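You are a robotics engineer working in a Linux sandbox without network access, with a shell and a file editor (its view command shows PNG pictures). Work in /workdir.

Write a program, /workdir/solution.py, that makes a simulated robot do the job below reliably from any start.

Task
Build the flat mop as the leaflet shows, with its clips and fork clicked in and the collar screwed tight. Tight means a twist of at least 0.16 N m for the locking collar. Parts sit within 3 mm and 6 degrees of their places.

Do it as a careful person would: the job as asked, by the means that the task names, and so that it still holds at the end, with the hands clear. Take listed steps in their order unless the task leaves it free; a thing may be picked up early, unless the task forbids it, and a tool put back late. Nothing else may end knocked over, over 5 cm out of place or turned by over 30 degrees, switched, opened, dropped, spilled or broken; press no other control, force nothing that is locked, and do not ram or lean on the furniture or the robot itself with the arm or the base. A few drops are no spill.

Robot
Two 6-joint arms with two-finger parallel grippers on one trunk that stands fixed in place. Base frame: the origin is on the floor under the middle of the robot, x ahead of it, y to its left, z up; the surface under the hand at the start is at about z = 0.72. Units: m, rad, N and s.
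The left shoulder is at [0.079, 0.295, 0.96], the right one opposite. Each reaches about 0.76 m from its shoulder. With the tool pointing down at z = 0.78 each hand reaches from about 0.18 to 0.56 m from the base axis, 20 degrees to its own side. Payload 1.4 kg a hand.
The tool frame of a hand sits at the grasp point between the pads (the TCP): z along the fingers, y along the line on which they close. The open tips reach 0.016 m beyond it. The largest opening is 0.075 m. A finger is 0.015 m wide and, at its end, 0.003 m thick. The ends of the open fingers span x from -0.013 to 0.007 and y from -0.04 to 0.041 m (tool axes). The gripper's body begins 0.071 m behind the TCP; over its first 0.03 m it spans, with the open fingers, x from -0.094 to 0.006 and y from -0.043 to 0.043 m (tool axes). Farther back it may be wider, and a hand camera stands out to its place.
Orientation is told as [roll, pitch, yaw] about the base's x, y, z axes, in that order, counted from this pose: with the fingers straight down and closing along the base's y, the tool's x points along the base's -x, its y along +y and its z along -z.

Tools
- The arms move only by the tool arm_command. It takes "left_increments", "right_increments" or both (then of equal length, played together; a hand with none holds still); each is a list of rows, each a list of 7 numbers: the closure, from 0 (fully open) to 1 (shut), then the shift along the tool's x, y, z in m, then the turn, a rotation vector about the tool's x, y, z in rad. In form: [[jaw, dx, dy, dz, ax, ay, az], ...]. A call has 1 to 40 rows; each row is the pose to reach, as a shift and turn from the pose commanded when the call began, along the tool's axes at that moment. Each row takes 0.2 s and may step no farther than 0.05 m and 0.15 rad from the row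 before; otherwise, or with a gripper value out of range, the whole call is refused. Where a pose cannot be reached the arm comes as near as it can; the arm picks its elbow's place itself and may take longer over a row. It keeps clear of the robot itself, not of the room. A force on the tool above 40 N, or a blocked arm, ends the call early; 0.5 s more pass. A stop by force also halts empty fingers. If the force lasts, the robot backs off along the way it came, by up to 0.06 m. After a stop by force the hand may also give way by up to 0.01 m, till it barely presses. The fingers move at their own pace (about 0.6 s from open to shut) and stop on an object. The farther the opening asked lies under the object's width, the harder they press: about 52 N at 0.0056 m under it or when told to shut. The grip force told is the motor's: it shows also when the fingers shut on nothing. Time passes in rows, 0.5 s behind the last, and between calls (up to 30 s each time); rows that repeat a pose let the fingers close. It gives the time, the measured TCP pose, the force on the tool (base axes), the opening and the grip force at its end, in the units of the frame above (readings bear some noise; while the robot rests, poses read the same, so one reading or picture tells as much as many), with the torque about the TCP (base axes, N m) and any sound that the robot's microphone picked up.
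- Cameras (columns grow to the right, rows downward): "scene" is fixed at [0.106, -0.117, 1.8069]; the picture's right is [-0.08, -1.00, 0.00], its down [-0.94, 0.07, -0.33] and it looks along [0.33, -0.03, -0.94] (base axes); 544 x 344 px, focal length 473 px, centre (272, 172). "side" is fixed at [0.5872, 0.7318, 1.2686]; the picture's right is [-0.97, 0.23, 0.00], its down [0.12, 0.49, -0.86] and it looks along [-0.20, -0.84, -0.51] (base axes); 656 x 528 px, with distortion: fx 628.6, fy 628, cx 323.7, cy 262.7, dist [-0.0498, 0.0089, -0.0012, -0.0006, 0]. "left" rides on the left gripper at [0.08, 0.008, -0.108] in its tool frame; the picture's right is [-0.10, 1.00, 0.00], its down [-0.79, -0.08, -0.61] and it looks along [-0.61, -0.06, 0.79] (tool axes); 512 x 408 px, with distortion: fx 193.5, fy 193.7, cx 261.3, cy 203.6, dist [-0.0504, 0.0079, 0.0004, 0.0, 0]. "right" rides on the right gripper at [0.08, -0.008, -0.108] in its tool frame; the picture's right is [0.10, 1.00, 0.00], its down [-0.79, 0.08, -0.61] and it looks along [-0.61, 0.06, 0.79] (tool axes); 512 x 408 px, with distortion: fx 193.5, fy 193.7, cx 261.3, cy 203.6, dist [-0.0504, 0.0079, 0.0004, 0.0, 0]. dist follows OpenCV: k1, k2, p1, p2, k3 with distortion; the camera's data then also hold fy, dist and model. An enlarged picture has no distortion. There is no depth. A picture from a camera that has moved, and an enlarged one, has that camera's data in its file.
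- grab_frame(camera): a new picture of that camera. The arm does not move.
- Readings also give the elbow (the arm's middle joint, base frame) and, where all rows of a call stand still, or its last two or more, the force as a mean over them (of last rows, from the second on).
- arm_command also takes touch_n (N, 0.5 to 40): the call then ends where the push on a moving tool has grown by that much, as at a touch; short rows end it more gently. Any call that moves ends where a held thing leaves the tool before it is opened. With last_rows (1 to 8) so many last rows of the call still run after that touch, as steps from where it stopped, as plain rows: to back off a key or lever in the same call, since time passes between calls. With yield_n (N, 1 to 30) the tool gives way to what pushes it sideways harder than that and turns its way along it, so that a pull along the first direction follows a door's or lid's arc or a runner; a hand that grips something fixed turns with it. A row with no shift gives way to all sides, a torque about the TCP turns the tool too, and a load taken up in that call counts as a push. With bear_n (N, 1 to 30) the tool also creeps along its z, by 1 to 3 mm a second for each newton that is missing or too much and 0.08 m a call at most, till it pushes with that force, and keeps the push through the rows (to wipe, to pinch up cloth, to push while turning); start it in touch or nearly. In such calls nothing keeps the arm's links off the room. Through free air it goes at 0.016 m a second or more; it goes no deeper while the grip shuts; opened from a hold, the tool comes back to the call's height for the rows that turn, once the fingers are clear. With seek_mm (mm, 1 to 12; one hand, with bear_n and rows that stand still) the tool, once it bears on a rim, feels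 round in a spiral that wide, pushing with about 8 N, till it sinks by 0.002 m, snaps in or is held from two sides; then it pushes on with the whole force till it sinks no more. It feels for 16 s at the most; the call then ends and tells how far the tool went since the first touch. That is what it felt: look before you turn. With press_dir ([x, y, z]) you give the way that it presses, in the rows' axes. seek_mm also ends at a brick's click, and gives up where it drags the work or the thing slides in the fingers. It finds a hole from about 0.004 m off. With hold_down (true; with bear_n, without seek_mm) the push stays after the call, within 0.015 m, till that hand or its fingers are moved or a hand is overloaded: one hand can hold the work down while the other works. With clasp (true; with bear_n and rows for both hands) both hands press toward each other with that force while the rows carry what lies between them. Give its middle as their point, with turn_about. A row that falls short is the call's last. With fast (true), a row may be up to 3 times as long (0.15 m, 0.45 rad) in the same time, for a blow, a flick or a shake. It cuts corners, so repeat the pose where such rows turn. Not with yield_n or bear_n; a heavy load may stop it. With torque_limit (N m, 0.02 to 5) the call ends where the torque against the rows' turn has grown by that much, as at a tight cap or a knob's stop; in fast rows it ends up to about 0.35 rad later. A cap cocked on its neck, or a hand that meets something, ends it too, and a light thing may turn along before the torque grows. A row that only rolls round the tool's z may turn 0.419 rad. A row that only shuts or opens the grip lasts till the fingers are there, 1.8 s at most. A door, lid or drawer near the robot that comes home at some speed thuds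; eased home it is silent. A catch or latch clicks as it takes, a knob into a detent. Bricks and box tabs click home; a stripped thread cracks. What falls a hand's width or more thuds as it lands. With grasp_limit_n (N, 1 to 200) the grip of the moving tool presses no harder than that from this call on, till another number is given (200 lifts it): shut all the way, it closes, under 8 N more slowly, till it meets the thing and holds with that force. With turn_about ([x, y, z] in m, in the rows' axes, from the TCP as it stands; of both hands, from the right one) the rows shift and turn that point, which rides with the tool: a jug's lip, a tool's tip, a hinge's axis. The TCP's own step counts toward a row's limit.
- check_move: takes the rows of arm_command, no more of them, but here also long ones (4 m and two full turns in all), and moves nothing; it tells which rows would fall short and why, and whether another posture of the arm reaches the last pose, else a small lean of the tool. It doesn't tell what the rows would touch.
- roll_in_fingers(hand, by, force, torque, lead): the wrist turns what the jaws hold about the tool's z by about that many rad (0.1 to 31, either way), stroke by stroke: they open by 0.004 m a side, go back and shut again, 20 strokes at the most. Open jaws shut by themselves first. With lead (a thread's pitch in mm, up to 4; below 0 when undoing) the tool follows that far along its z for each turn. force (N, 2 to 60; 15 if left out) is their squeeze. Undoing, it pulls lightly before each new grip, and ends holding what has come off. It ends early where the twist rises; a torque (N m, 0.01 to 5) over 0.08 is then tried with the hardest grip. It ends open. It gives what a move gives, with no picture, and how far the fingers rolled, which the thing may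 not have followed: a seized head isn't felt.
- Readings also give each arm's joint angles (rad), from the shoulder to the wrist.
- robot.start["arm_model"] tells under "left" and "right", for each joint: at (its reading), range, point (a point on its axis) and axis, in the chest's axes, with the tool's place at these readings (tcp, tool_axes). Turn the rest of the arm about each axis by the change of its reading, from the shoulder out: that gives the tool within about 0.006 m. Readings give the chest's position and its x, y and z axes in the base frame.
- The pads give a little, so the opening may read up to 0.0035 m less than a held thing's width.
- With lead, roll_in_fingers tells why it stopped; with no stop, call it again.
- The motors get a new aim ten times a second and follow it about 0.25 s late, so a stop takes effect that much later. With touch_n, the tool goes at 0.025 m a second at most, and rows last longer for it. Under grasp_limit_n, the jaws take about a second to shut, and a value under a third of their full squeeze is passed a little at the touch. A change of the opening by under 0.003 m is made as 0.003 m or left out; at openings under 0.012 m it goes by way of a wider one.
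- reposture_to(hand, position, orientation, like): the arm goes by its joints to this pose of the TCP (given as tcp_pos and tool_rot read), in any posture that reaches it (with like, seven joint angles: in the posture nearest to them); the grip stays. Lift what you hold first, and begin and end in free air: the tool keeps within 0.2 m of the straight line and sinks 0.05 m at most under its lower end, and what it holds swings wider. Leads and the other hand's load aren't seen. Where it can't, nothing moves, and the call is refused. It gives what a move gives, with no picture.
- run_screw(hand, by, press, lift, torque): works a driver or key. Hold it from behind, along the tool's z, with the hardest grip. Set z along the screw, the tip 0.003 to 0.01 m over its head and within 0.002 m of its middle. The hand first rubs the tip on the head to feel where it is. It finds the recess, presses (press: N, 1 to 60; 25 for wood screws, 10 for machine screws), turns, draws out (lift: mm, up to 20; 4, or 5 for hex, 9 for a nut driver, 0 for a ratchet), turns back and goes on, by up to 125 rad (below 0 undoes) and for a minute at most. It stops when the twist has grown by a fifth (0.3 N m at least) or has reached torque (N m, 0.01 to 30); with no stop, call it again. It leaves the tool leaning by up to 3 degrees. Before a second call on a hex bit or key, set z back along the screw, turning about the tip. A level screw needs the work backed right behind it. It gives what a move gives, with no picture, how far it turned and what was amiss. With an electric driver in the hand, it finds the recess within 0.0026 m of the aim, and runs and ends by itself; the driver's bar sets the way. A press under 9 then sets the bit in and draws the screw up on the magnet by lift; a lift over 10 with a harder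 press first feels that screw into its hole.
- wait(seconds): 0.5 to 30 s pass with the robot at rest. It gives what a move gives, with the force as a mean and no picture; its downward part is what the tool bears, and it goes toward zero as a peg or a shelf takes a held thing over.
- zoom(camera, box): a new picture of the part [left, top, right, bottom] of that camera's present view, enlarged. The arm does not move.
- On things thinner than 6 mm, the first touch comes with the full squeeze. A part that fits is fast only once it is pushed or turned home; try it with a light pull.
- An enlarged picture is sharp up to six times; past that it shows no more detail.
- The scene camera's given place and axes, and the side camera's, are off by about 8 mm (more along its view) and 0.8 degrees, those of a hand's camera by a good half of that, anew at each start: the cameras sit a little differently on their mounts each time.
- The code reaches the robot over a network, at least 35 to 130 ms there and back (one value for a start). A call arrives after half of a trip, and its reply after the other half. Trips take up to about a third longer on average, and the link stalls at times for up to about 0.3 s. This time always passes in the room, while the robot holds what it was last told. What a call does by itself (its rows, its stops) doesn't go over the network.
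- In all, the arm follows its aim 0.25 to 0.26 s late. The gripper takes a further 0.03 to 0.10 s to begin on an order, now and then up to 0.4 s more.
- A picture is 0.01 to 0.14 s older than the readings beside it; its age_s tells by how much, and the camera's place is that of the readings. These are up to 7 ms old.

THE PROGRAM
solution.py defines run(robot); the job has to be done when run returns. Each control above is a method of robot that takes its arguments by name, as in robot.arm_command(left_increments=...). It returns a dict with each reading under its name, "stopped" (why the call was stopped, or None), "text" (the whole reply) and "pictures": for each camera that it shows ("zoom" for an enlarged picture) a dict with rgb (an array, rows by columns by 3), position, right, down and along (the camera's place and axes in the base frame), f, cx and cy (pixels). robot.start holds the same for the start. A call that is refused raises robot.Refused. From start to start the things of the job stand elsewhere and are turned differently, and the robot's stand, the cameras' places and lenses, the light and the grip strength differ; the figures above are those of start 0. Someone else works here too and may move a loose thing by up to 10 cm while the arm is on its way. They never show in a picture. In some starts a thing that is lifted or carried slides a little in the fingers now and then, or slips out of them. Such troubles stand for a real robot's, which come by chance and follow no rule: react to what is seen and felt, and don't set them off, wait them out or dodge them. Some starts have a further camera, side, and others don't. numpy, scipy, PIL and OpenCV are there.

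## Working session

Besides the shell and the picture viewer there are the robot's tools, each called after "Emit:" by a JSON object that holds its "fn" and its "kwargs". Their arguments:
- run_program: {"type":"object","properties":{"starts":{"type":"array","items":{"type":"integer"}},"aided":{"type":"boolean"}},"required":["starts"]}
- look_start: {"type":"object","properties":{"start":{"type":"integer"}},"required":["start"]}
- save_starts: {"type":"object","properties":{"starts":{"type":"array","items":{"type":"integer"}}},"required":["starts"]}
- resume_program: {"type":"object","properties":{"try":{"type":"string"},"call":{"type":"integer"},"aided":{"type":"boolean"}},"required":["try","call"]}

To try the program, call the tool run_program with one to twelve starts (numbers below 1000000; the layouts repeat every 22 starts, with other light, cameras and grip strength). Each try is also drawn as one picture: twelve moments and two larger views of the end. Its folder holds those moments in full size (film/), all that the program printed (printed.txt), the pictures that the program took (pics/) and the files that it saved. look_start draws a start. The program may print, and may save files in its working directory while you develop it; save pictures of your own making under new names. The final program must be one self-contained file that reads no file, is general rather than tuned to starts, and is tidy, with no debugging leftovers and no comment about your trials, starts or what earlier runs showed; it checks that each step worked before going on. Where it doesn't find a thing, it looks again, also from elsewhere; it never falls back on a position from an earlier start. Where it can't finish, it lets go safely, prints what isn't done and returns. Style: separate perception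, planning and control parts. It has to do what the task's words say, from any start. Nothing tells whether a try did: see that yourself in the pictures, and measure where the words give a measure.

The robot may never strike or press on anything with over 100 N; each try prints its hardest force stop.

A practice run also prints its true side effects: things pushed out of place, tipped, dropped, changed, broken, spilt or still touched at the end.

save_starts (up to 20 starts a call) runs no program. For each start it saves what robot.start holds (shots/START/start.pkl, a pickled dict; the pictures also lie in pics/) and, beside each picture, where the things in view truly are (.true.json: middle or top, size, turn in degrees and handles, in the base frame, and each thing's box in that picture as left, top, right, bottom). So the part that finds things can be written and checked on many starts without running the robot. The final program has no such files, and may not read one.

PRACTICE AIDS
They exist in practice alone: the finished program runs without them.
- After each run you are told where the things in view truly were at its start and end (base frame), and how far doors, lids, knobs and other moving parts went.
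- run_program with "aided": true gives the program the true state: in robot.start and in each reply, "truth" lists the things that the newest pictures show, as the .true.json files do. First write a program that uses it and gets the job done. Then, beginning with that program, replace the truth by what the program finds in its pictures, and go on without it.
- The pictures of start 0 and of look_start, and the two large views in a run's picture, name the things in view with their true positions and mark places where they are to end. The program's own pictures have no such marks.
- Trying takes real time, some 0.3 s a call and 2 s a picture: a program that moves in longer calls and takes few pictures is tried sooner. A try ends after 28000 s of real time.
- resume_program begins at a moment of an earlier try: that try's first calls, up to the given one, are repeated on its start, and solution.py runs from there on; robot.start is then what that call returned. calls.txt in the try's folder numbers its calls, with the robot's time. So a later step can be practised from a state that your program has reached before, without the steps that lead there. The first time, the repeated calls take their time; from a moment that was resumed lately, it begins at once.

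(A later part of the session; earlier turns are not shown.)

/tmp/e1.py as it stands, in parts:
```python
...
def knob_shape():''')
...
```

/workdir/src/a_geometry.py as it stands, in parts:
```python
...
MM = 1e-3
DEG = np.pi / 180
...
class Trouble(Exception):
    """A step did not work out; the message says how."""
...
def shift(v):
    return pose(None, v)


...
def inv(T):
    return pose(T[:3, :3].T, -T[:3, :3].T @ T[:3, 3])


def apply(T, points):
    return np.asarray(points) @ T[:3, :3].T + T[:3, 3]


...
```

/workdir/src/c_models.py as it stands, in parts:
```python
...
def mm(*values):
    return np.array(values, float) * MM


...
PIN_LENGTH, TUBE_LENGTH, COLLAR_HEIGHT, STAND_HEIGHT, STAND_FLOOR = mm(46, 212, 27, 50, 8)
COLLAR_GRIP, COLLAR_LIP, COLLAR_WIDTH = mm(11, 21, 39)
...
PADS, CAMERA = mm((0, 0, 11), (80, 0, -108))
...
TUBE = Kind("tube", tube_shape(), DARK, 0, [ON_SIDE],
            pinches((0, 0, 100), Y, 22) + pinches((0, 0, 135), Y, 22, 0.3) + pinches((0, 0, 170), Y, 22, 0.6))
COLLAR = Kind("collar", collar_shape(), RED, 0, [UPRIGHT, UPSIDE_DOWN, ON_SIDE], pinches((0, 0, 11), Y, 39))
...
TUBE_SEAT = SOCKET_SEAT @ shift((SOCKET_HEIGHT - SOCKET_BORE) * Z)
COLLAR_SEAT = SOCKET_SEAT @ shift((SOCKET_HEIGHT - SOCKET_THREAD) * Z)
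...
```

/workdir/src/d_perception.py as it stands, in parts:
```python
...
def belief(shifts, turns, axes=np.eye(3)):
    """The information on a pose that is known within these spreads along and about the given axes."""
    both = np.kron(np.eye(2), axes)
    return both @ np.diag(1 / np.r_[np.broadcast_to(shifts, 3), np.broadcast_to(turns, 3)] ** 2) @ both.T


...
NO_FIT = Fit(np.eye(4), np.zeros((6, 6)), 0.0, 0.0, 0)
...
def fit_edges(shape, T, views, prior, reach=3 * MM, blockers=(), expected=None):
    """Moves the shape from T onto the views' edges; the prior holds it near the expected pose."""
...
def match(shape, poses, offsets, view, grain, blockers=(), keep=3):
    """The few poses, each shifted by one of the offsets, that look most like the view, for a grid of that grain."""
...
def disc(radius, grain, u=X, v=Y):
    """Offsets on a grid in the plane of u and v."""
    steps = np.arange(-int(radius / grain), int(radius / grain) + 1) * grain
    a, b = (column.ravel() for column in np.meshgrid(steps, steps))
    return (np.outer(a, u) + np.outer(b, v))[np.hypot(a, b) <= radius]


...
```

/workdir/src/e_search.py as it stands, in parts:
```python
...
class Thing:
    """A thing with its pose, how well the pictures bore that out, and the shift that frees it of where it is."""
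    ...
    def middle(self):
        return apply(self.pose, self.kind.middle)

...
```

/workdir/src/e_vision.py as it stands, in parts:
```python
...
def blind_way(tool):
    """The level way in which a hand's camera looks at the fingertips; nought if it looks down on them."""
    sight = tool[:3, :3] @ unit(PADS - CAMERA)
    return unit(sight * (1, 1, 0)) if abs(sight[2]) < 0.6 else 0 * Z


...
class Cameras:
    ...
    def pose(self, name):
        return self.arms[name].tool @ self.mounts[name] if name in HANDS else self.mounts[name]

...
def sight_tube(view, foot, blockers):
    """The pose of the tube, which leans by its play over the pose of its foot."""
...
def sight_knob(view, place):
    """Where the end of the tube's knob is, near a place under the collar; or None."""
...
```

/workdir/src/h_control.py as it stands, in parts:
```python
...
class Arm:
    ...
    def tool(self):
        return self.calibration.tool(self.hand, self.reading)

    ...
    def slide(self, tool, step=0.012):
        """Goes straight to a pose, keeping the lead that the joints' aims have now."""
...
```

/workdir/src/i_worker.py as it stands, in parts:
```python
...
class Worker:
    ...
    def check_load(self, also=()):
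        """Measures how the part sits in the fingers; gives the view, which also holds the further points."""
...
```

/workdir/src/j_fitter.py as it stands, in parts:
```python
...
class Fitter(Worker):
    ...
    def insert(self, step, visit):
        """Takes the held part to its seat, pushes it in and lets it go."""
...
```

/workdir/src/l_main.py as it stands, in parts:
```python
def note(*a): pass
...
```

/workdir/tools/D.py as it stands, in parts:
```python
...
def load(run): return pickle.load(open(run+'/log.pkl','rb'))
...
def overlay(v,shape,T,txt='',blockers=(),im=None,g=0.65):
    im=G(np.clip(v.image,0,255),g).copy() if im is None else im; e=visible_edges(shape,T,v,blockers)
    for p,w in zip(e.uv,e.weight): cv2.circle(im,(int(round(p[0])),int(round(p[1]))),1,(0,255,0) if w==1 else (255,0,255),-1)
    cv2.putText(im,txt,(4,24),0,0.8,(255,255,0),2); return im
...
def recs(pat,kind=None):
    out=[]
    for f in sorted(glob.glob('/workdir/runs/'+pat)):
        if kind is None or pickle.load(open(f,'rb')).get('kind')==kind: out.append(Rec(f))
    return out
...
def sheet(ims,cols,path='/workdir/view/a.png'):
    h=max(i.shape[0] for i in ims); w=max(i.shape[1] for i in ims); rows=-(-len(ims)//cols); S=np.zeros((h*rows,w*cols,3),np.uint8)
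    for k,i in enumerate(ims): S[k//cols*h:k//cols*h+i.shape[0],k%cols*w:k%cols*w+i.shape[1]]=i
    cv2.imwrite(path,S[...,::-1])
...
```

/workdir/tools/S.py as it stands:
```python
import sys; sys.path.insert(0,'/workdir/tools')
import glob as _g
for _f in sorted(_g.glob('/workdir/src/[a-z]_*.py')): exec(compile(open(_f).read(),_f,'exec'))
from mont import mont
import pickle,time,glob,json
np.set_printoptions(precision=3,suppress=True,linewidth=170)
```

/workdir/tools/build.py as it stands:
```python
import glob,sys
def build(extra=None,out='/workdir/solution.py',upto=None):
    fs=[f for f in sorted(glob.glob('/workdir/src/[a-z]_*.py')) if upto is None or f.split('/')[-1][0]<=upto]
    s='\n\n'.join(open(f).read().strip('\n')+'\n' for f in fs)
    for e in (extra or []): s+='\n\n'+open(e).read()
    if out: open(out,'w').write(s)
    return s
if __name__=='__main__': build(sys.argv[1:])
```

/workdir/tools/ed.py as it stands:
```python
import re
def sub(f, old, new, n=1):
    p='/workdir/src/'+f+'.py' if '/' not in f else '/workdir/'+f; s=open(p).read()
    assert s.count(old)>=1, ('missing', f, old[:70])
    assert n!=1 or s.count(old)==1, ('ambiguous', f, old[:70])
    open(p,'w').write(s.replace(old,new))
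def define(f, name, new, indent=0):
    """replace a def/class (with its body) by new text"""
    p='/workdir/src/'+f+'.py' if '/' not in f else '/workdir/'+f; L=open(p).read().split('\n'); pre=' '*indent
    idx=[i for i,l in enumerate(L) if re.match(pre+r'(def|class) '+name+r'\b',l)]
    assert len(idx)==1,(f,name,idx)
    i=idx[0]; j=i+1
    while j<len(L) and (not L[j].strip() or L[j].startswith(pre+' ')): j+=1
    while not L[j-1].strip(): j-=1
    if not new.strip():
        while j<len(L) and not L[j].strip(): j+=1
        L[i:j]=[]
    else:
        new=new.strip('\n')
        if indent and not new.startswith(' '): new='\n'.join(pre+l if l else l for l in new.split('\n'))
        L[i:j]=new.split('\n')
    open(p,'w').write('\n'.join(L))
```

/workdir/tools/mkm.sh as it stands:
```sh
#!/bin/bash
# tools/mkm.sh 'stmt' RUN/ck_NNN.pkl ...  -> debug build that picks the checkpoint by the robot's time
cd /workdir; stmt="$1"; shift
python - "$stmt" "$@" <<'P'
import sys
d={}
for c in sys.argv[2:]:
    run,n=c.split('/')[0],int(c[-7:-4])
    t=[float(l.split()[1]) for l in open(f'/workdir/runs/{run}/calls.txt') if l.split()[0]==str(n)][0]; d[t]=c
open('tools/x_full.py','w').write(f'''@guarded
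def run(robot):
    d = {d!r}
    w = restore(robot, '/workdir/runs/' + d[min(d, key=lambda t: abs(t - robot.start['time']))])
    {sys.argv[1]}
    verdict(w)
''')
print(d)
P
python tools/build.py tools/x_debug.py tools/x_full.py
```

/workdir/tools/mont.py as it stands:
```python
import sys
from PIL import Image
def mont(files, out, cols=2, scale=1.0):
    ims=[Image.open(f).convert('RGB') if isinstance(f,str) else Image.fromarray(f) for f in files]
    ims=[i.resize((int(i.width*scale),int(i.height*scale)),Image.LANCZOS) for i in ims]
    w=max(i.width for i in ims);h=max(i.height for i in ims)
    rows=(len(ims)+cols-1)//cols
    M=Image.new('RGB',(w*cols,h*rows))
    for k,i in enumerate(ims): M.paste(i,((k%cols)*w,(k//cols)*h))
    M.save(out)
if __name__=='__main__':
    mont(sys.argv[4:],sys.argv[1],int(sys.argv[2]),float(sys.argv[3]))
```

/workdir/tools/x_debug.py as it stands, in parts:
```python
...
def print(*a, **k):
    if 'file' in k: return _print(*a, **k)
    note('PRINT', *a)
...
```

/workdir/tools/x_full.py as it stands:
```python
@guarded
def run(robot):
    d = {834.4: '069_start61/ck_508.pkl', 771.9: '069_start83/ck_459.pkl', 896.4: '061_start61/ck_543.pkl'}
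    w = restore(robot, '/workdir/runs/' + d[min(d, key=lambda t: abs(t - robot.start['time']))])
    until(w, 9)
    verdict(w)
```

Emit:
{"fn": "resume_program", "kwargs": {"try": "069_start61", "call": 508, "aided": true}}

```text
start 61: the program ran to its end; ended at 899 s after 40 calls; force stops 0; side effects: none; picture: runs/070_start61/film.png
truly, at the start (base frame, m): mop plate middle [0.355, -0.061, 0.729], turned -108.0 degrees; handle socket middle [0.562, -0.376, 0.759], turned 77.0 degrees; pivot pin middle [0.651, 0.089, 0.728], turned -133.0 degrees; handle tube middle [0.604, -0.179, 0.834], turned -54.0 degrees; cloth clip middle [0.515, 0.02, 0.73], turned 121.0 degrees; cloth clip middle [0.376, 0.167, 0.73], turned 158.0 degrees; cloth clip middle [0.655, 0.177, 0.73], turned 112.0 degrees; cloth clip middle [0.514, 0.22, 0.73], turned 83.0 degrees; swivel fork middle [0.446, 0.163, 0.736], turned -55.0 degrees; locking collar middle [0.333, -0.279, 0.733], turned -98.0 degrees; brown card box lid flap middle [0.533, 0.375, 0.721], turned to 0.0 degrees (shut 90.0, open 0.0); brown card box right lid wing middle [0.432, 0.471, 0.721], turned to 0.0 degrees (shut 90.0, open 0.0); brown card box lid middle [0.533, 0.474, 0.721], turned to 0.0 degrees (shut 90.0, open 0.0); brown card box right back ear middle [0.422, 0.578, 0.721], turned to 0.0 degrees (shut 90.0, open 0.0); handle stand middle [0.604, -0.179, 0.745], turned -54.0 degrees
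truly, at the end (base frame, m): mop plate middle [0.355, -0.062, 0.729], turned -108.0 degrees; handle socket middle [0.356, -0.062, 0.783], turned 72.0 degrees; pivot pin middle [0.359, -0.052, 0.762], turned 72.0 degrees; handle tube middle [0.356, -0.062, 0.888], turned -33.0 degrees; cloth clip middle [0.304, -0.146, 0.739], turned -133.0 degrees; cloth clip middle [0.348, -0.16, 0.739], turned 129.0 degrees; cloth clip middle [0.363, 0.035, 0.739], turned 17.0 degrees; cloth clip middle [0.406, 0.021, 0.739], turned 34.0 degrees; swivel fork middle [0.355, -0.062, 0.751], turned 72.0 degrees; locking collar middle [0.356, -0.062, 0.826], turned -56.0 degrees; brown card box right lid wing middle [0.432, 0.471, 0.721], turned to 0.0 degrees (shut 90.0, open 0.0); brown card box right back ear middle [0.422, 0.578, 0.721], turned to 0.0 degrees (shut 90.0, open 0.0); brown card box lid flap middle [0.533, 0.375, 0.721], turned to 0.0 degrees (shut 90.0, open 0.0); brown card box lid middle [0.533, 0.474, 0.721], turned to 0.0 degrees (shut 90.0, open 0.0)
truly, parts that move: brown card box lid flap turns from 90 (shut) to 0 (open) degrees: 0 at the start, 0 to 0 on the way, 0 at the end; brown card box right lid wing turns from 90 (shut) to 0 (open) degrees: 0 at the start, 0 to 0 on the way, 0 at the end; brown card box lid turns from 90 (shut) to 0 (open) degrees: 0 at the start, 0 to 0 on the way, 0 at the end; brown card box right back ear turns from 90 (shut) to 0 (open) degrees: 0 at the start, 0 to 0 on the way, 0 at the end; brown card box left lid wing turns from 90 (shut) to 0 (open) degrees: 0 at the start, 0 to 0 on the way, 0 at the end; brown card box left back ear turns from 90 (shut) to 0 (open) degrees: 0 at the start, 0 to 0 on the way, 0 at the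 end; brown card box back wall turns from 90 (shut) to 0 (open) degrees: -0 at the start, -0 to -0 on the way, -0 at the end
```

Emit:
{"fn": "resume_program", "kwargs": {"try": "069_start83", "call": 459, "aided": true}}

```text
start 83: the program ran to its end; ended at 842 s after 49 calls; force stops 0; side effects: none; picture: runs/071_start83/film.png
truly, at the start (base frame, m): mop plate middle [0.355, -0.061, 0.729], turned -108.0 degrees; handle socket middle [0.562, -0.376, 0.759], turned 77.0 degrees; pivot pin middle [0.651, 0.089, 0.728], turned -133.0 degrees; handle tube middle [0.604, -0.179, 0.834], turned -54.0 degrees; cloth clip middle [0.515, 0.02, 0.73], turned 121.0 degrees; cloth clip middle [0.376, 0.167, 0.73], turned 158.0 degrees; cloth clip middle [0.655, 0.177, 0.73], turned 112.0 degrees; cloth clip middle [0.514, 0.22, 0.73], turned 83.0 degrees; swivel fork middle [0.446, 0.163, 0.736], turned -55.0 degrees; locking collar middle [0.333, -0.279, 0.733], turned -98.0 degrees; brown card box lid flap middle [0.533, 0.375, 0.721], turned to 0.0 degrees (shut 90.0, open 0.0); brown card box right lid wing middle [0.432, 0.471, 0.721], turned to 0.0 degrees (shut 90.0, open 0.0); handle stand middle [0.604, -0.179, 0.745], turned -54.0 degrees
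truly, at the end (base frame, m): mop plate middle [0.355, -0.062, 0.729], turned -108.0 degrees; handle socket middle [0.356, -0.063, 0.783], turned 72.0 degrees; pivot pin middle [0.358, -0.052, 0.762], turned 73.0 degrees; handle tube middle [0.356, -0.063, 0.888], turned -32.0 degrees; cloth clip middle [0.406, 0.021, 0.739], turned 112.0 degrees; cloth clip middle [0.304, -0.146, 0.739], turned -48.0 degrees; cloth clip middle [0.348, -0.16, 0.739], turned 13.0 degrees; cloth clip middle [0.362, 0.035, 0.739], turned 51.0 degrees; swivel fork middle [0.355, -0.062, 0.751], turned 72.0 degrees; locking collar middle [0.356, -0.063, 0.826], turned -74.0 degrees; brown card box right lid wing middle [0.432, 0.471, 0.721], turned to 0.0 degrees (shut 90.0, open 0.0); brown card box right back ear middle [0.422, 0.578, 0.721], turned to 0.0 degrees (shut 90.0, open 0.0); brown card box lid flap middle [0.533, 0.375, 0.721], turned to 0.0 degrees (shut 90.0, open 0.0); brown card box lid middle [0.533, 0.474, 0.721], turned to 0.0 degrees (shut 90.0, open 0.0)
truly, parts that move: brown card box lid flap turns from 90 (shut) to 0 (open) degrees: 0 at the start, 0 to 0 on the way, 0 at the end; brown card box right lid wing turns from 90 (shut) to 0 (open) degrees: 0 at the start, 0 to 0 on the way, 0 at the end; brown card box right back ear turns from 90 (shut) to 0 (open) degrees: 0 at the start, 0 to 0 on the way, 0 at the end; brown card box lid turns from 90 (shut) to 0 (open) degrees: 0 at the start, 0 to 0 on the way, 0 at the end; brown card box left lid wing turns from 90 (shut) to 0 (open) degrees: 0 at the start, 0 to 0 on the way, 0 at the end; brown card box back wall turns from 90 (shut) to 0 (open) degrees: -0 at the start, -0 to -0 on the way, -0 at the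 end; brown card box left back ear turns from 90 (shut) to 0 (open) degrees: 0 at the start, 0 to 0 on the way, 0 at the end
```

Emit:
{"fn": "resume_program", "kwargs": {"try": "061_start61", "call": 543, "aided": true}}

```text
start 61: the program ran to its end; ended at 941 s after 25 calls; force stops 0; side effects: none; picture: runs/072_start61/film.png
truly, at the start (base frame, m): mop plate middle [0.355, -0.061, 0.729], turned -108.0 degrees; handle socket middle [0.562, -0.376, 0.759], turned 77.0 degrees; pivot pin middle [0.651, 0.089, 0.728], turned -133.0 degrees; handle tube middle [0.604, -0.179, 0.834], turned -54.0 degrees; cloth clip middle [0.515, 0.02, 0.73], turned 121.0 degrees; cloth clip middle [0.376, 0.167, 0.73], turned 158.0 degrees; cloth clip middle [0.655, 0.177, 0.73], turned 112.0 degrees; cloth clip middle [0.514, 0.22, 0.73], turned 83.0 degrees; swivel fork middle [0.446, 0.163, 0.736], turned -55.0 degrees; locking collar middle [0.333, -0.279, 0.733], turned -98.0 degrees; brown card box lid flap middle [0.533, 0.375, 0.721], turned to 0.0 degrees (shut 90.0, open 0.0); brown card box right lid wing middle [0.432, 0.471, 0.721], turned to 0.0 degrees (shut 90.0, open 0.0); brown card box lid middle [0.533, 0.474, 0.721], turned to 0.0 degrees (shut 90.0, open 0.0); brown card box right back ear middle [0.422, 0.578, 0.721], turned to 0.0 degrees (shut 90.0, open 0.0); handle stand middle [0.604, -0.179, 0.745], turned -54.0 degrees
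truly, at the end (base frame, m): mop plate middle [0.354, -0.065, 0.729], turned -108.0 degrees; handle socket middle [0.354, -0.065, 0.783], turned 72.0 degrees; pivot pin middle [0.357, -0.054, 0.762], turned 73.0 degrees; handle tube middle [0.354, -0.065, 0.888], turned 12.0 degrees; cloth clip middle [0.404, 0.019, 0.739], turned 107.0 degrees; cloth clip middle [0.303, -0.148, 0.739], turned -12.0 degrees; cloth clip middle [0.346, -0.162, 0.739], turned 14.0 degrees; cloth clip middle [0.361, 0.033, 0.739], turned -115.0 degrees; swivel fork middle [0.354, -0.065, 0.751], turned -108.0 degrees; locking collar middle [0.354, -0.065, 0.826], turned -71.0 degrees; brown card box right lid wing middle [0.432, 0.471, 0.721], turned to 0.0 degrees (shut 90.0, open 0.0); brown card box right back ear middle [0.422, 0.578, 0.721], turned to 0.0 degrees (shut 90.0, open 0.0); brown card box lid flap middle [0.533, 0.375, 0.721], turned to 0.0 degrees (shut 90.0, open 0.0); brown card box lid middle [0.533, 0.474, 0.721], turned to 0.0 degrees (shut 90.0, open 0.0)
truly, parts that move: brown card box lid flap turns from 90 (shut) to 0 (open) degrees: 0 at the start, 0 to 0 on the way, 0 at the end; brown card box right lid wing turns from 90 (shut) to 0 (open) degrees: 0 at the start, 0 to 0 on the way, 0 at the end; brown card box lid turns from 90 (shut) to 0 (open) degrees: 0 at the start, 0 to 0 on the way, 0 at the end; brown card box right back ear turns from 90 (shut) to 0 (open) degrees: 0 at the start, 0 to 0 on the way, 0 at the end; brown card box left lid wing turns from 90 (shut) to 0 (open) degrees: 0 at the start, 0 to 0 on the way, 0 at the end; brown card box left back ear turns from 90 (shut) to 0 (open) degrees: 0 at the start, 0 to 0 on the way, 0 at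 the end; brown card box back wall turns from 90 (shut) to 0 (open) degrees: -0 at the start, -0 to -0 on the way, -0 at the end
```

```bash
cd /workdir && for r in 070_start61 071_start83 072_start61; do echo == $r; grep -E "IN collar|knob|TROUBLE|nudged|PRINT" runs/$r/log.txt | cut -c1-110; done
```

```text
== 070_start61
[521 2s] IN collar entered 11.604 of 14.000 [-0.8 -0.4 -0.3]
[522 2s]   knob None [ 0.17 -0.74  0.  ]
[523 2s] IN collar entered 26.565 of 28.000 [ 0.9  0.3 -0.8]
[524 2s]   knob [-0.55  8.68  5.53] [ 1.42 -0.06  0.  ]
[526 2s]   knob None [ 0.12 -0.52  0.  ]
[528 3s]   knob [-1.63 -2.16 15.01] [-2.03 -0.37  0.  ]
[530 3s]   knob [ 0.2  -2.92 19.13] [-0.44 -0.1   0.  ]
[531 3s] IN collar entered 41.039 of 53.000 [-0.8 -0.8 -4. ]
[532 3s]   nudged 41.211 [-1.5 -0.  -3.9]
[535 3s]   knob [-1.22 -4.83 16.52] [-2.12 -0.91  0.  ]
[537 3s]   knob [ 0.48 -3.54 16.78] [-0.27 -0.28  0.  ]
[538 3s] IN collar entered 49.081 of 53.000 [ 0.1 -0.2 -0.3]
[545 3s] PRINT The collar is on.
== 071_start83
[467 1s] IN collar entered 11.683 of 14.000 [-0.3 -0.6 -1. ]
[468 2s]   knob None [0.01 0.13 0.  ]
[469 2s] IN collar entered 28.267 of 28.000 [-1.2 -1.1 -0.9]
[470 2s]   knob None [0.01 0.31 0.  ]
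[472 2s]   knob None [-0.   -0.03  0.  ]
[473 2s] IN collar entered 41.709 of 53.000 [-0.   0.9 -3.2]
[474 2s]   nudged 42.366 [ 3.1 -0.6 -2.6]
[477 2s]   knob None [-0.03 -1.49  0.  ]
[479 2s]   knob None [-0.01 -0.31  0.  ]
[480 2s] IN collar entered 41.076 of 53.000 [-0.2  0.5 -3.8]
[481 2s]   nudged 41.720 [ 1.7 -0.3 -3.8]
[484 2s]   knob [-2.88 -2.29 18.96] [-2.89 -8.16  0.  ]
[486 2s]   knob [-1.43  0.03 19.74] [-1.43  0.44  0.  ]
[488 3s]   knob None [0.   0.14 0.  ]
[489 3s] IN collar entered 41.282 of 53.000 [-1.4  0.2 -3.5]
[490 3s]   nudged 41.778 [-0.2 -0.4 -3.4]
[493 3s]   knob [-1.54 -1.02 18.58] [-1.62  3.93  0.  ]
[495 3s]   knob [-2.6  -1.25 18.16] [-2.65  1.34  0.  ]
[497 3s]   knob None [ 0.   -0.17  0.  ]
[498 3s] IN collar entered 49.331 of 53.000 [-0.1  1.4 -0.8]
[505 4s] PRINT The collar is on.
== 072_start61
[551 1s] IN collar entered 12.101 of 14.000 [-0.3  0.4 -0.7]
[552 2s]   knob None [ 0.   -0.02  0.  ]
[553 2s] IN collar entered 28.619 of 28.000 [-0.5 -0.2 -0.4]
[554 2s]   knob None [-0.03  0.13  0.  ]
[556 2s]   knob [-0.07 -0.06 15.96] [-0.02 -0.28  0.  ]
[557 2s] IN collar entered 42.662 of 53.000 [-1.8 -0.2 -2.2]
[558 2s]   nudged 55.106 [ 0.8 -1.   0.5]
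[565 2s] PRINT The collar is on.
```

```bash
cd /workdir && cat > /tmp/t13.py <<'EOF'
from D import *
import S
ims=[]
for run in ('070_start61','071_start83','072_start61'):
    t=recs(run+'/rec/*_tube.pkl')[0]; print(run)
    for r in recs(run+'/rec/*_load.pkl','collar')[1:]:
        C=r.tool@r.result; lip=apply(C,COLLAR_LIP*Z); b=blind_way(r.tool); a=np.cross(Z,b)
        knob=sight_knob(r.view,np.r_[lip[:2],apply(t.foot,TUBE_LENGTH*Z)[2]])
        try:
            T=sight_tube(r.view,t.foot,Thing(COLLAR,C).solids); top=apply(T,(TUBE_LENGTH-0.02)*Z)-lip
            s='tube across %.1f along %.1f'%(top@a*1e3,top@b*1e3)
            if run.startswith('071'): ims.append(overlay(r.view,TUBE.shape,T,r.file[-12:-9],Thing(COLLAR,C).solids))
        except Trouble as e: s=str(e)
        print(' ',r.file[-12:-9],s,'' if knob is None else 'knob across %.1f along %.1f'%((knob-lip)@a*1e3,(knob-lip)@b*1e3), r.truth)
sheet(ims[:12],4)
EOF
tools/py /tmp/t13.py
```

```text
070_start61
  522 tube across 1.4 along -1.9  err [4.8 2.7 0.1] true [0.358, -0.063, 0.996] yaw -57.0 tilt 1
  524 the tube is not seen in the socket knob across 2.0 along 6.1 err [3.8 7.9 2.2] true [0.357, -0.064, 0.979] yaw -57.0 tilt 0
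  526 the tube is not seen in the socket knob across 1.6 along 8.4 err [3.3 6.8 1.8] true [0.358, -0.063, 0.978] yaw -57.0 tilt 0
  528 tube across 1.6 along -4.3 knob across 1.9 along -4.8 err [3.9 6.7 2.4] true [0.359, -0.063, 0.969] yaw -57.0 tilt 0
  530 tube across 0.3 along -3.5 knob across 0.5 along -3.5 err [4.  7.4 2. ] true [0.357, -0.064, 0.966] yaw -57.0 tilt 0
  535 tube across 2.0 along -6.0 knob across 2.2 along -6.0 err [3.  7.2 2.9] true [0.359, -0.061, 0.967] yaw -57.0 tilt 3
  537 tube across 0.1 along -5.3 knob across 0.2 along -5.3 err [3.2 8.1 3.1] true [0.357, -0.062, 0.967] yaw -57.0 tilt 3
071_start83
  468 the tube is not seen in the socket  err [5.9 6.3 1.3] true [0.356, -0.067, 0.995] yaw -76.0 tilt 2
  470 the tube is not seen in the socket  err [5.6 5.7 0.8] true [0.356, -0.067, 0.979] yaw -76.0 tilt 2
  472 tube across 1.3 along -1.3  err [5.6 5.9 1.7] true [0.357, -0.067, 0.969] yaw -76.0 tilt 2
  477 tube across 2.0 along -4.4 knob across 1.9 along -4.8 err [5.4 6.7 1.7] true [0.358, -0.064, 0.967] yaw -76.0 tilt 1
  479 tube across 1.8 along -2.7 knob across 1.7 along -4.2 err [5.4 5.5 1.4] true [0.358, -0.064, 0.967] yaw -75.0 tilt 1
  484 tube across 2.9 along -4.0 knob across 2.8 along -3.9 err [5.6 6.3 1.4] true [0.36, -0.062, 0.966] yaw -74.0 tilt 3
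  486 tube across 1.5 along -0.6  err [5.6 6.2 1.6] true [0.36, -0.07, 0.966] yaw -75.0 tilt 3
  488 tube across 1.4 along 0.0  err [5.1 6.3 1.1] true [0.359, -0.07, 0.966] yaw -75.0 tilt 3
  493 tube across 1.4 along -0.7 knob across 1.4 along -1.8 err [5.2 6.1 1.3] true [0.359, -0.067, 0.967] yaw -73.0 tilt 5
  495 tube across 2.5 along -1.5 knob across 2.4 along -3.4 err [4.4 8.  1.8] true [0.36, -0.066, 0.967] yaw -74.0 tilt 5
  497 tube across 0.4 along -1.3 knob across 0.3 along -2.3 err [4.2 7.5 1.5] true [0.357, -0.064, 0.967] yaw -74.0 tilt 5
072_start61
  552 tube across -0.3 along 4.2  err [ 4.3  3.4 -0.1] true [0.355, -0.067, 0.996] yaw -72.0 tilt 1
  554 the tube is not seen in the socket knob across 1.8 along 7.1 err [4.7 3.3 0.4] true [0.355, -0.067, 0.979] yaw -72.0 tilt 1
  556 tube across -0.1 along -1.5 knob across -0.0 along -2.3 err [4.  6.8 1.2] true [0.355, -0.067, 0.97] yaw -72.0 tilt 1
```

View /workdir/view/a.png

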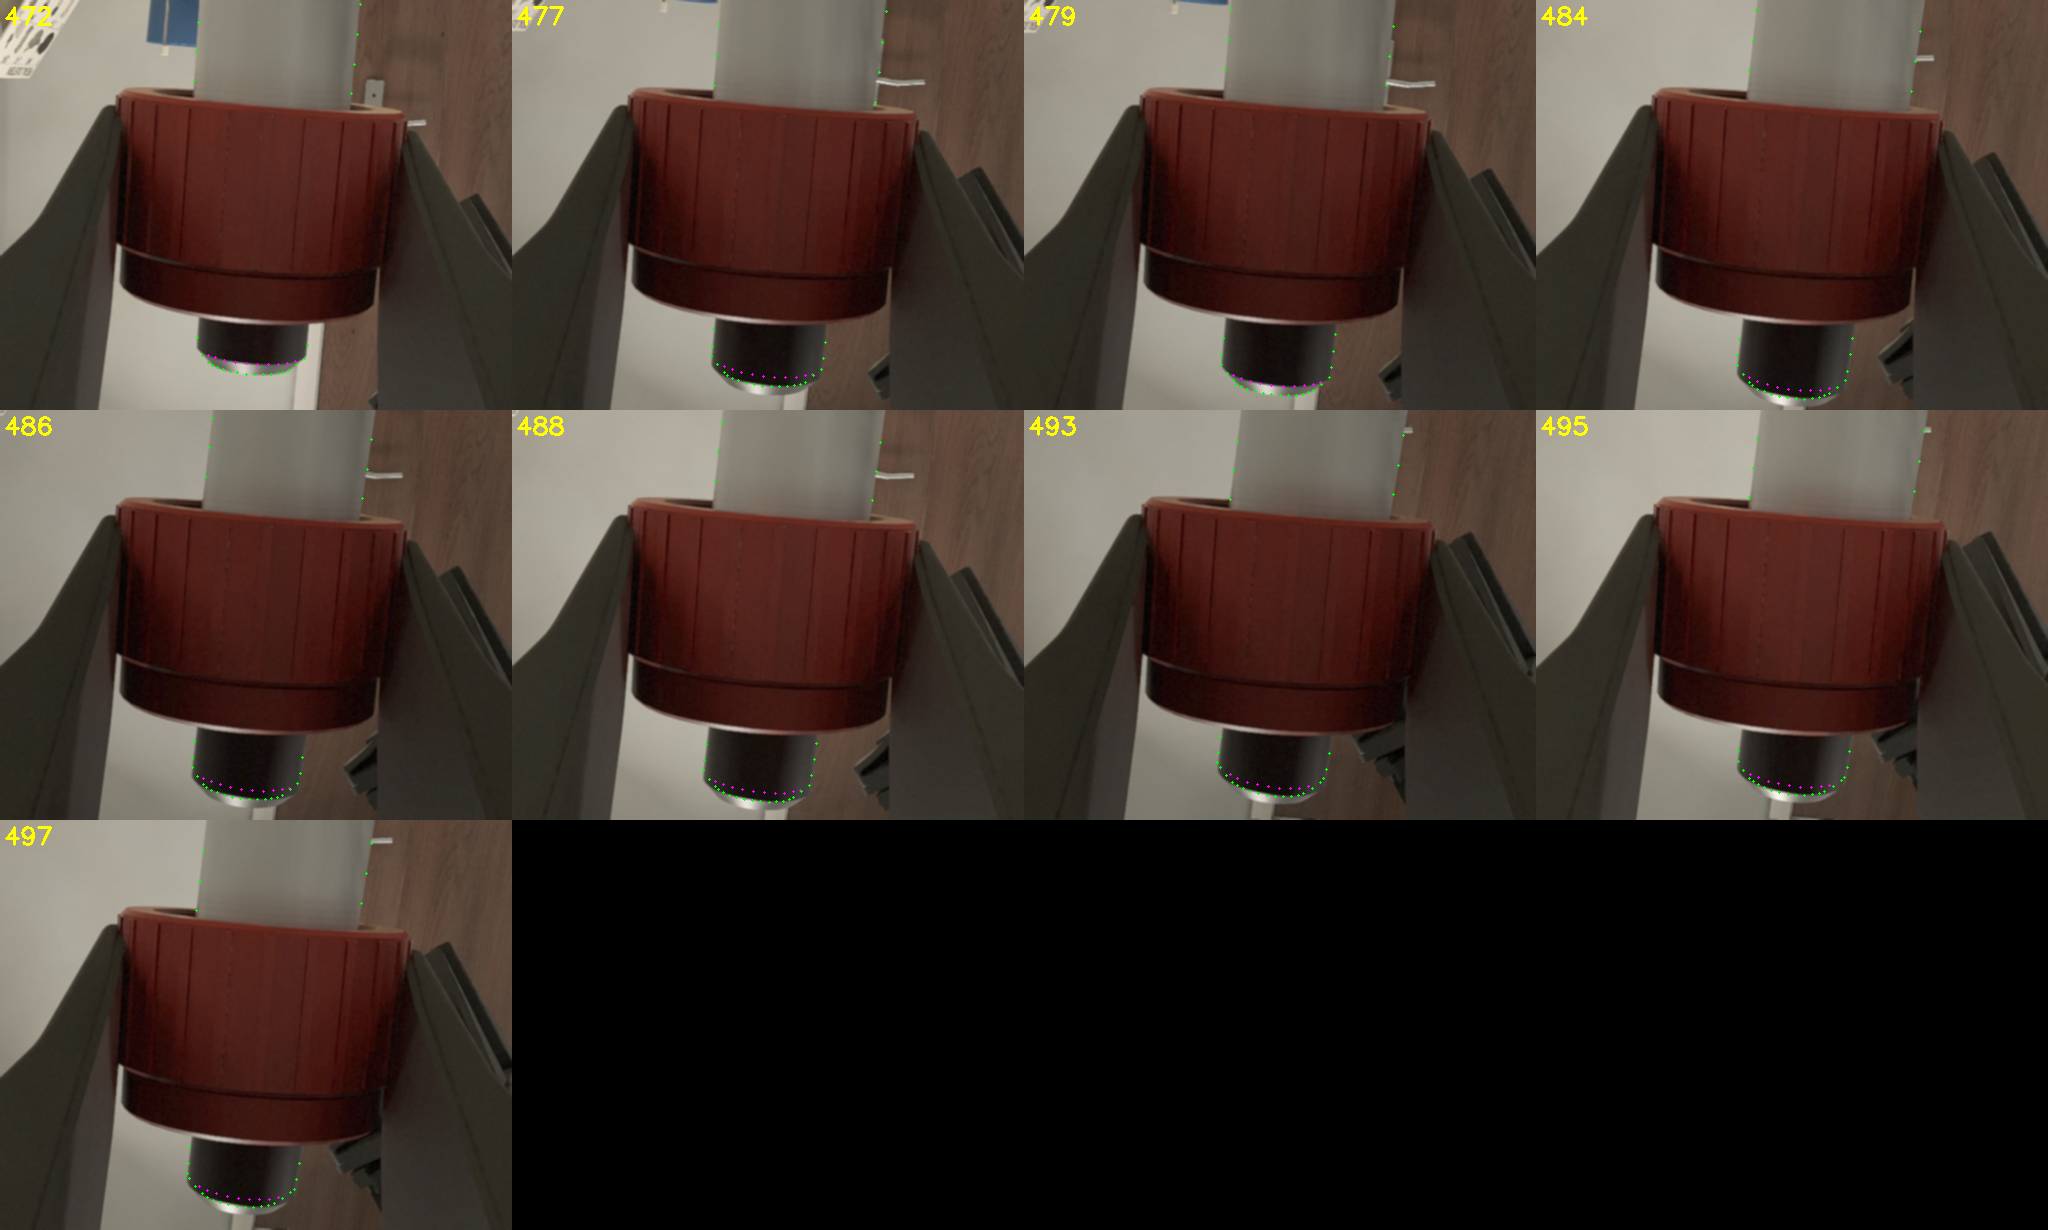

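```bash
cd /workdir && cat > /tmp/e4.py <<'EOF'
import sys; sys.path.insert(0,'/workdir/tools')
from ed import sub, define
define('j_fitter','centre_collar','''
    def centre_collar(self, seat, tolerance, guess):
        """Moves the collar aside till the tube is seen in its middle.

        A camera that looks from the side can't tell how far off they are; that way, the tool goes to a guessed place.
        """
        arm, tube = self.arms[self.load.hand], seat @ inv(COLLAR_SEAT) @ TUBE_SEAT
        blind = blind_way(arm.tool)
        for _ in range(4):
            view = self.check_load()
            collar, miss = arm.tool @ self.load.pose, 0 * Z
            with suppress(Trouble):
                seen = (sight_shoulder if blind.any() else sight_knob)(view, tube, collar)
                miss = (seen - apply(collar, COLLAR_LIP * Z)) * (1, 1, 0)
            note("  knob", miss * 1000)
            miss += blind * (blind @ (guess - apply(arm.tool, PADS) - miss))
            if np.linalg.norm(miss) < tolerance:
                return
            arm.slide(shift(miss) @ arm.tool)
''',4)
define('e_vision','sight_knob','''
def sight_shoulder(view, tube, collar):
    """Where the middle of the tube's shoulder is, as seen from the side past the collar."""
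    return apply(sight_tube(view, tube, Thing(COLLAR, collar).solids), TUBE_SHOULDER * Z)


def sight_knob(view, tube, collar):
    """Where the end of the tube's knob is, as seen from above through the collar."""
    shape, prior = knob_shape(), belief(mm(5, 5, 1), 0.2 * DEG)
    place = np.r_[apply(collar, COLLAR_LIP * Z)[:2], apply(tube, TUBE_LENGTH * Z)[2]]
    starts = match(shape, [shift(place)], disc(7 * MM, 1 * MM), view, 1 * MM)
    fits = [fit_edges(shape, T, [view], prior, 1.5 * MM) for T in starts]
    fit = max(fits, key=lambda fit: fit.support, default=NO_FIT)
    if fit.support <= 0.7:
        raise Trouble("the knob is not seen through the collar")
    return fit.pose[:3, 3]
''')
sub('c_models','''PIN_LENGTH, TUBE_LENGTH, COLLAR_HEIGHT, STAND_HEIGHT, STAND_FLOOR = mm(46, 212, 27, 50, 8)''','''PIN_LENGTH, TUBE_SHOULDER, TUBE_LENGTH, COLLAR_HEIGHT, STAND_HEIGHT, STAND_FLOOR = mm(46, 190, 212, 27, 50, 8)''')
EOF
python /tmp/e4.py; grep -n "sight_knob" src/*.py tools/*.py | cut -c1-100; tools/mkm.sh 'until(w, 9)' 069_start61/ck_508.pkl 069_start83/ck_459.pkl 061_start61/ck_543.pkl
```

```text
src/e_vision.py:273:def sight_knob(view, tube, collar):
src/j_fitter.py:115:                seen = (sight_shoulder if blind.any() else sight_knob)(view, tub
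{834.4: '069_start61/ck_508.pkl', 771.9: '069_start83/ck_459.pkl', 896.4: '061_start61/ck_543.pkl'}
```

Emit:
{"fn": "resume_program", "kwargs": {"try": "069_start61", "call": 508, "aided": true}}

```text
start 61: the program ran to its end; ended at 889 s after 32 calls; force stops 0; side effects: none; picture: runs/073_start61/film.png
truly, at the start (base frame, m): mop plate middle [0.355, -0.061, 0.729], turned -108.0 degrees; handle socket middle [0.562, -0.376, 0.759], turned 77.0 degrees; pivot pin middle [0.651, 0.089, 0.728], turned -133.0 degrees; handle tube middle [0.604, -0.179, 0.834], turned -54.0 degrees; cloth clip middle [0.515, 0.02, 0.73], turned 121.0 degrees; cloth clip middle [0.376, 0.167, 0.73], turned 158.0 degrees; cloth clip middle [0.655, 0.177, 0.73], turned 112.0 degrees; cloth clip middle [0.514, 0.22, 0.73], turned 83.0 degrees; swivel fork middle [0.446, 0.163, 0.736], turned -55.0 degrees; locking collar middle [0.333, -0.279, 0.733], turned -98.0 degrees; brown card box lid flap middle [0.533, 0.375, 0.721], turned to 0.0 degrees (shut 90.0, open 0.0); brown card box right lid wing middle [0.432, 0.471, 0.721], turned to 0.0 degrees (shut 90.0, open 0.0); brown card box lid middle [0.533, 0.474, 0.721], turned to 0.0 degrees (shut 90.0, open 0.0); brown card box right back ear middle [0.422, 0.578, 0.721], turned to 0.0 degrees (shut 90.0, open 0.0); handle stand middle [0.604, -0.179, 0.745], turned -54.0 degrees
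truly, at the end (base frame, m): mop plate middle [0.356, -0.062, 0.729], turned -108.0 degrees; handle socket middle [0.356, -0.061, 0.783], turned 72.0 degrees; pivot pin middle [0.359, -0.051, 0.762], turned 72.0 degrees; handle tube middle [0.356, -0.061, 0.888], turned -33.0 degrees; cloth clip middle [0.304, -0.145, 0.739], turned -133.0 degrees; cloth clip middle [0.348, -0.159, 0.739], turned 129.0 degrees; cloth clip middle [0.363, 0.036, 0.739], turned 17.0 degrees; cloth clip middle [0.407, 0.022, 0.739], turned 34.0 degrees; swivel fork middle [0.356, -0.062, 0.751], turned 72.0 degrees; locking collar middle [0.356, -0.061, 0.826], turned -56.0 degrees; brown card box right lid wing middle [0.432, 0.471, 0.721], turned to 0.0 degrees (shut 90.0, open 0.0); brown card box right back ear middle [0.422, 0.578, 0.721], turned to 0.0 degrees (shut 90.0, open 0.0); brown card box lid flap middle [0.533, 0.375, 0.721], turned to 0.0 degrees (shut 90.0, open 0.0); brown card box lid middle [0.533, 0.474, 0.721], turned to 0.0 degrees (shut 90.0, open 0.0)
truly, parts that move: brown card box lid flap turns from 90 (shut) to 0 (open) degrees: 0 at the start, 0 to 0 on the way, 0 at the end; brown card box right lid wing turns from 90 (shut) to 0 (open) degrees: 0 at the start, 0 to 0 on the way, 0 at the end; brown card box lid turns from 90 (shut) to 0 (open) degrees: 0 at the start, 0 to 0 on the way, 0 at the end; brown card box right back ear turns from 90 (shut) to 0 (open) degrees: 0 at the start, 0 to 0 on the way, 0 at the end
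```

Emit:
{"fn": "resume_program", "kwargs": {"try": "069_start83", "call": 459, "aided": true}}

```text
start 83: the program ran to its end; ended at 821 s after 31 calls; force stops 0; side effects: none; picture: runs/074_start83/film.png
truly, at the start (base frame, m): mop plate middle [0.355, -0.061, 0.729], turned -108.0 degrees; handle socket middle [0.562, -0.376, 0.759], turned 77.0 degrees; pivot pin middle [0.651, 0.089, 0.728], turned -133.0 degrees; handle tube middle [0.604, -0.179, 0.834], turned -54.0 degrees; cloth clip middle [0.515, 0.02, 0.73], turned 121.0 degrees; cloth clip middle [0.376, 0.167, 0.73], turned 158.0 degrees; cloth clip middle [0.655, 0.177, 0.73], turned 112.0 degrees; cloth clip middle [0.514, 0.22, 0.73], turned 83.0 degrees; swivel fork middle [0.446, 0.163, 0.736], turned -55.0 degrees; locking collar middle [0.333, -0.279, 0.733], turned -98.0 degrees; brown card box lid flap middle [0.533, 0.375, 0.721], turned to 0.0 degrees (shut 90.0, open 0.0); brown card box right lid wing middle [0.432, 0.471, 0.721], turned to 0.0 degrees (shut 90.0, open 0.0); handle stand middle [0.604, -0.179, 0.745], turned -54.0 degrees
truly, at the end (base frame, m): mop plate middle [0.355, -0.062, 0.729], turned -108.0 degrees; handle socket middle [0.355, -0.063, 0.783], turned 72.0 degrees; pivot pin middle [0.358, -0.052, 0.762], turned 73.0 degrees; handle tube middle [0.356, -0.063, 0.888], turned -32.0 degrees; cloth clip middle [0.406, 0.021, 0.739], turned 112.0 degrees; cloth clip middle [0.304, -0.146, 0.739], turned -48.0 degrees; cloth clip middle [0.348, -0.16, 0.739], turned 13.0 degrees; cloth clip middle [0.362, 0.035, 0.739], turned 51.0 degrees; swivel fork middle [0.355, -0.062, 0.751], turned 72.0 degrees; locking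 collar middle [0.355, -0.063, 0.826], turned -75.0 degrees; brown card box right lid wing middle [0.432, 0.471, 0.721], turned to 0.0 degrees (shut 90.0, open 0.0); brown card box right back ear middle [0.422, 0.578, 0.721], turned to 0.0 degrees (shut 90.0, open 0.0); brown card box lid flap middle [0.533, 0.375, 0.721], turned to 0.0 degrees (shut 90.0, open 0.0); brown card box lid middle [0.533, 0.474, 0.721], turned to 0.0 degrees (shut 90.0, open 0.0)
truly, parts that move: brown card box lid flap turns from 90 (shut) to 0 (open) degrees: 0 at the start, 0 to 0 on the way, 0 at the end; brown card box right lid wing turns from 90 (shut) to 0 (open) degrees: 0 at the start, 0 to 0 on the way, 0 at the end; brown card box right back ear turns from 90 (shut) to 0 (open) degrees: 0 at the start, 0 to 0 on the way, 0 at the end; brown card box lid turns from 90 (shut) to 0 (open) degrees: 0 at the start, 0 to 0 on the way, 0 at the end
```

```bash
cd /workdir && for r in 073_start61 074_start83; do echo == $r; grep -E "IN collar|knob|TROUBLE|nudged|PRINT|Error" runs/$r/log.txt | cut -c1-110; done
```

```text
== 073_start61
[520 2s] IN collar entered 13.492 of 14.000 [-1.2  0.4 -0.5]
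[521 2s]   knob [-1.07  0.48 -0.  ]
[522 2s] IN collar entered 25.145 of 28.000 [ 0.5  0.1 -0.6]
[523 2s]   knob [0. 0. 0.]
[525 2s]   knob [ 0.07 -3.4  -0.  ]
[527 2s]   knob [-0.74 -3.51 -0.  ]
[529 3s]   knob [ 0.52 -2.45 -0.  ]
[530 3s] IN collar entered 51.853 of 53.000 [-0.4 -0.2 -1.4]
[537 3s] PRINT The collar is on.
== 074_start83
[466 1s] IN collar entered 12.384 of 14.000 [0.2 0.2 0.1]
[467 1s]   knob [-0.42 -0.56 -0.  ]
[468 1s] IN collar entered 28.437 of 28.000 [-0.7 -0.4 -1. ]
[469 1s]   knob [0. 0. 0.]
[471 2s]   knob [-0.06  0.35 -0.  ]
[472 2s] IN collar entered 41.389 of 53.000 [-0.2 -0.2 -3.6]
[473 2s]   nudged 41.955 [ 0.2  0.8 -4.3]
[476 2s]   knob [-2.26 -3.59 -0.  ]
[478 2s]   knob [-2.08 -3.32 -0.  ]
[480 2s]   knob [-0.28 -3.25 -0.  ]
[481 2s] IN collar entered 50.602 of 53.000 [-0.9  0.2 -1.3]
[488 3s] PRINT The collar is on.
```

```bash
cd /workdir && cat tools/final.py && python tools/final.py && python tools/lint.py solution.py; awk 'length>120' solution.py | wc -l; wc -l solution.py; cp solution.py final_075.py; ls
```

```text
import re,sys
sys.path.insert(0,'/workdir/tools')
from build import build
s=build(out=None)
s=re.sub(r'^ *(note|_seated|_turned|checkpoint)\(.*\)\n','',s,flags=re.M)
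s=s.replace('def note(*a): pass\n','')
open(sys.argv[1] if len(sys.argv)>1 else '/workdir/solution.py','w').write(s)
unused top run
2890 lines; over 120: 0 over 125: 0 max 120
0
2889 solution.py
exp.py
final_065.py
final_067.py
final_075.py
pics
runs
shots
solution.py
src
src_bak_025
src_bak_030
src_bak_031
src_bak_033
src_bak_036
src_bak_042
src_bak_049
src_bak_054
src_bak_061
src_bak_064
src_bak_067
start0
tools
view
```

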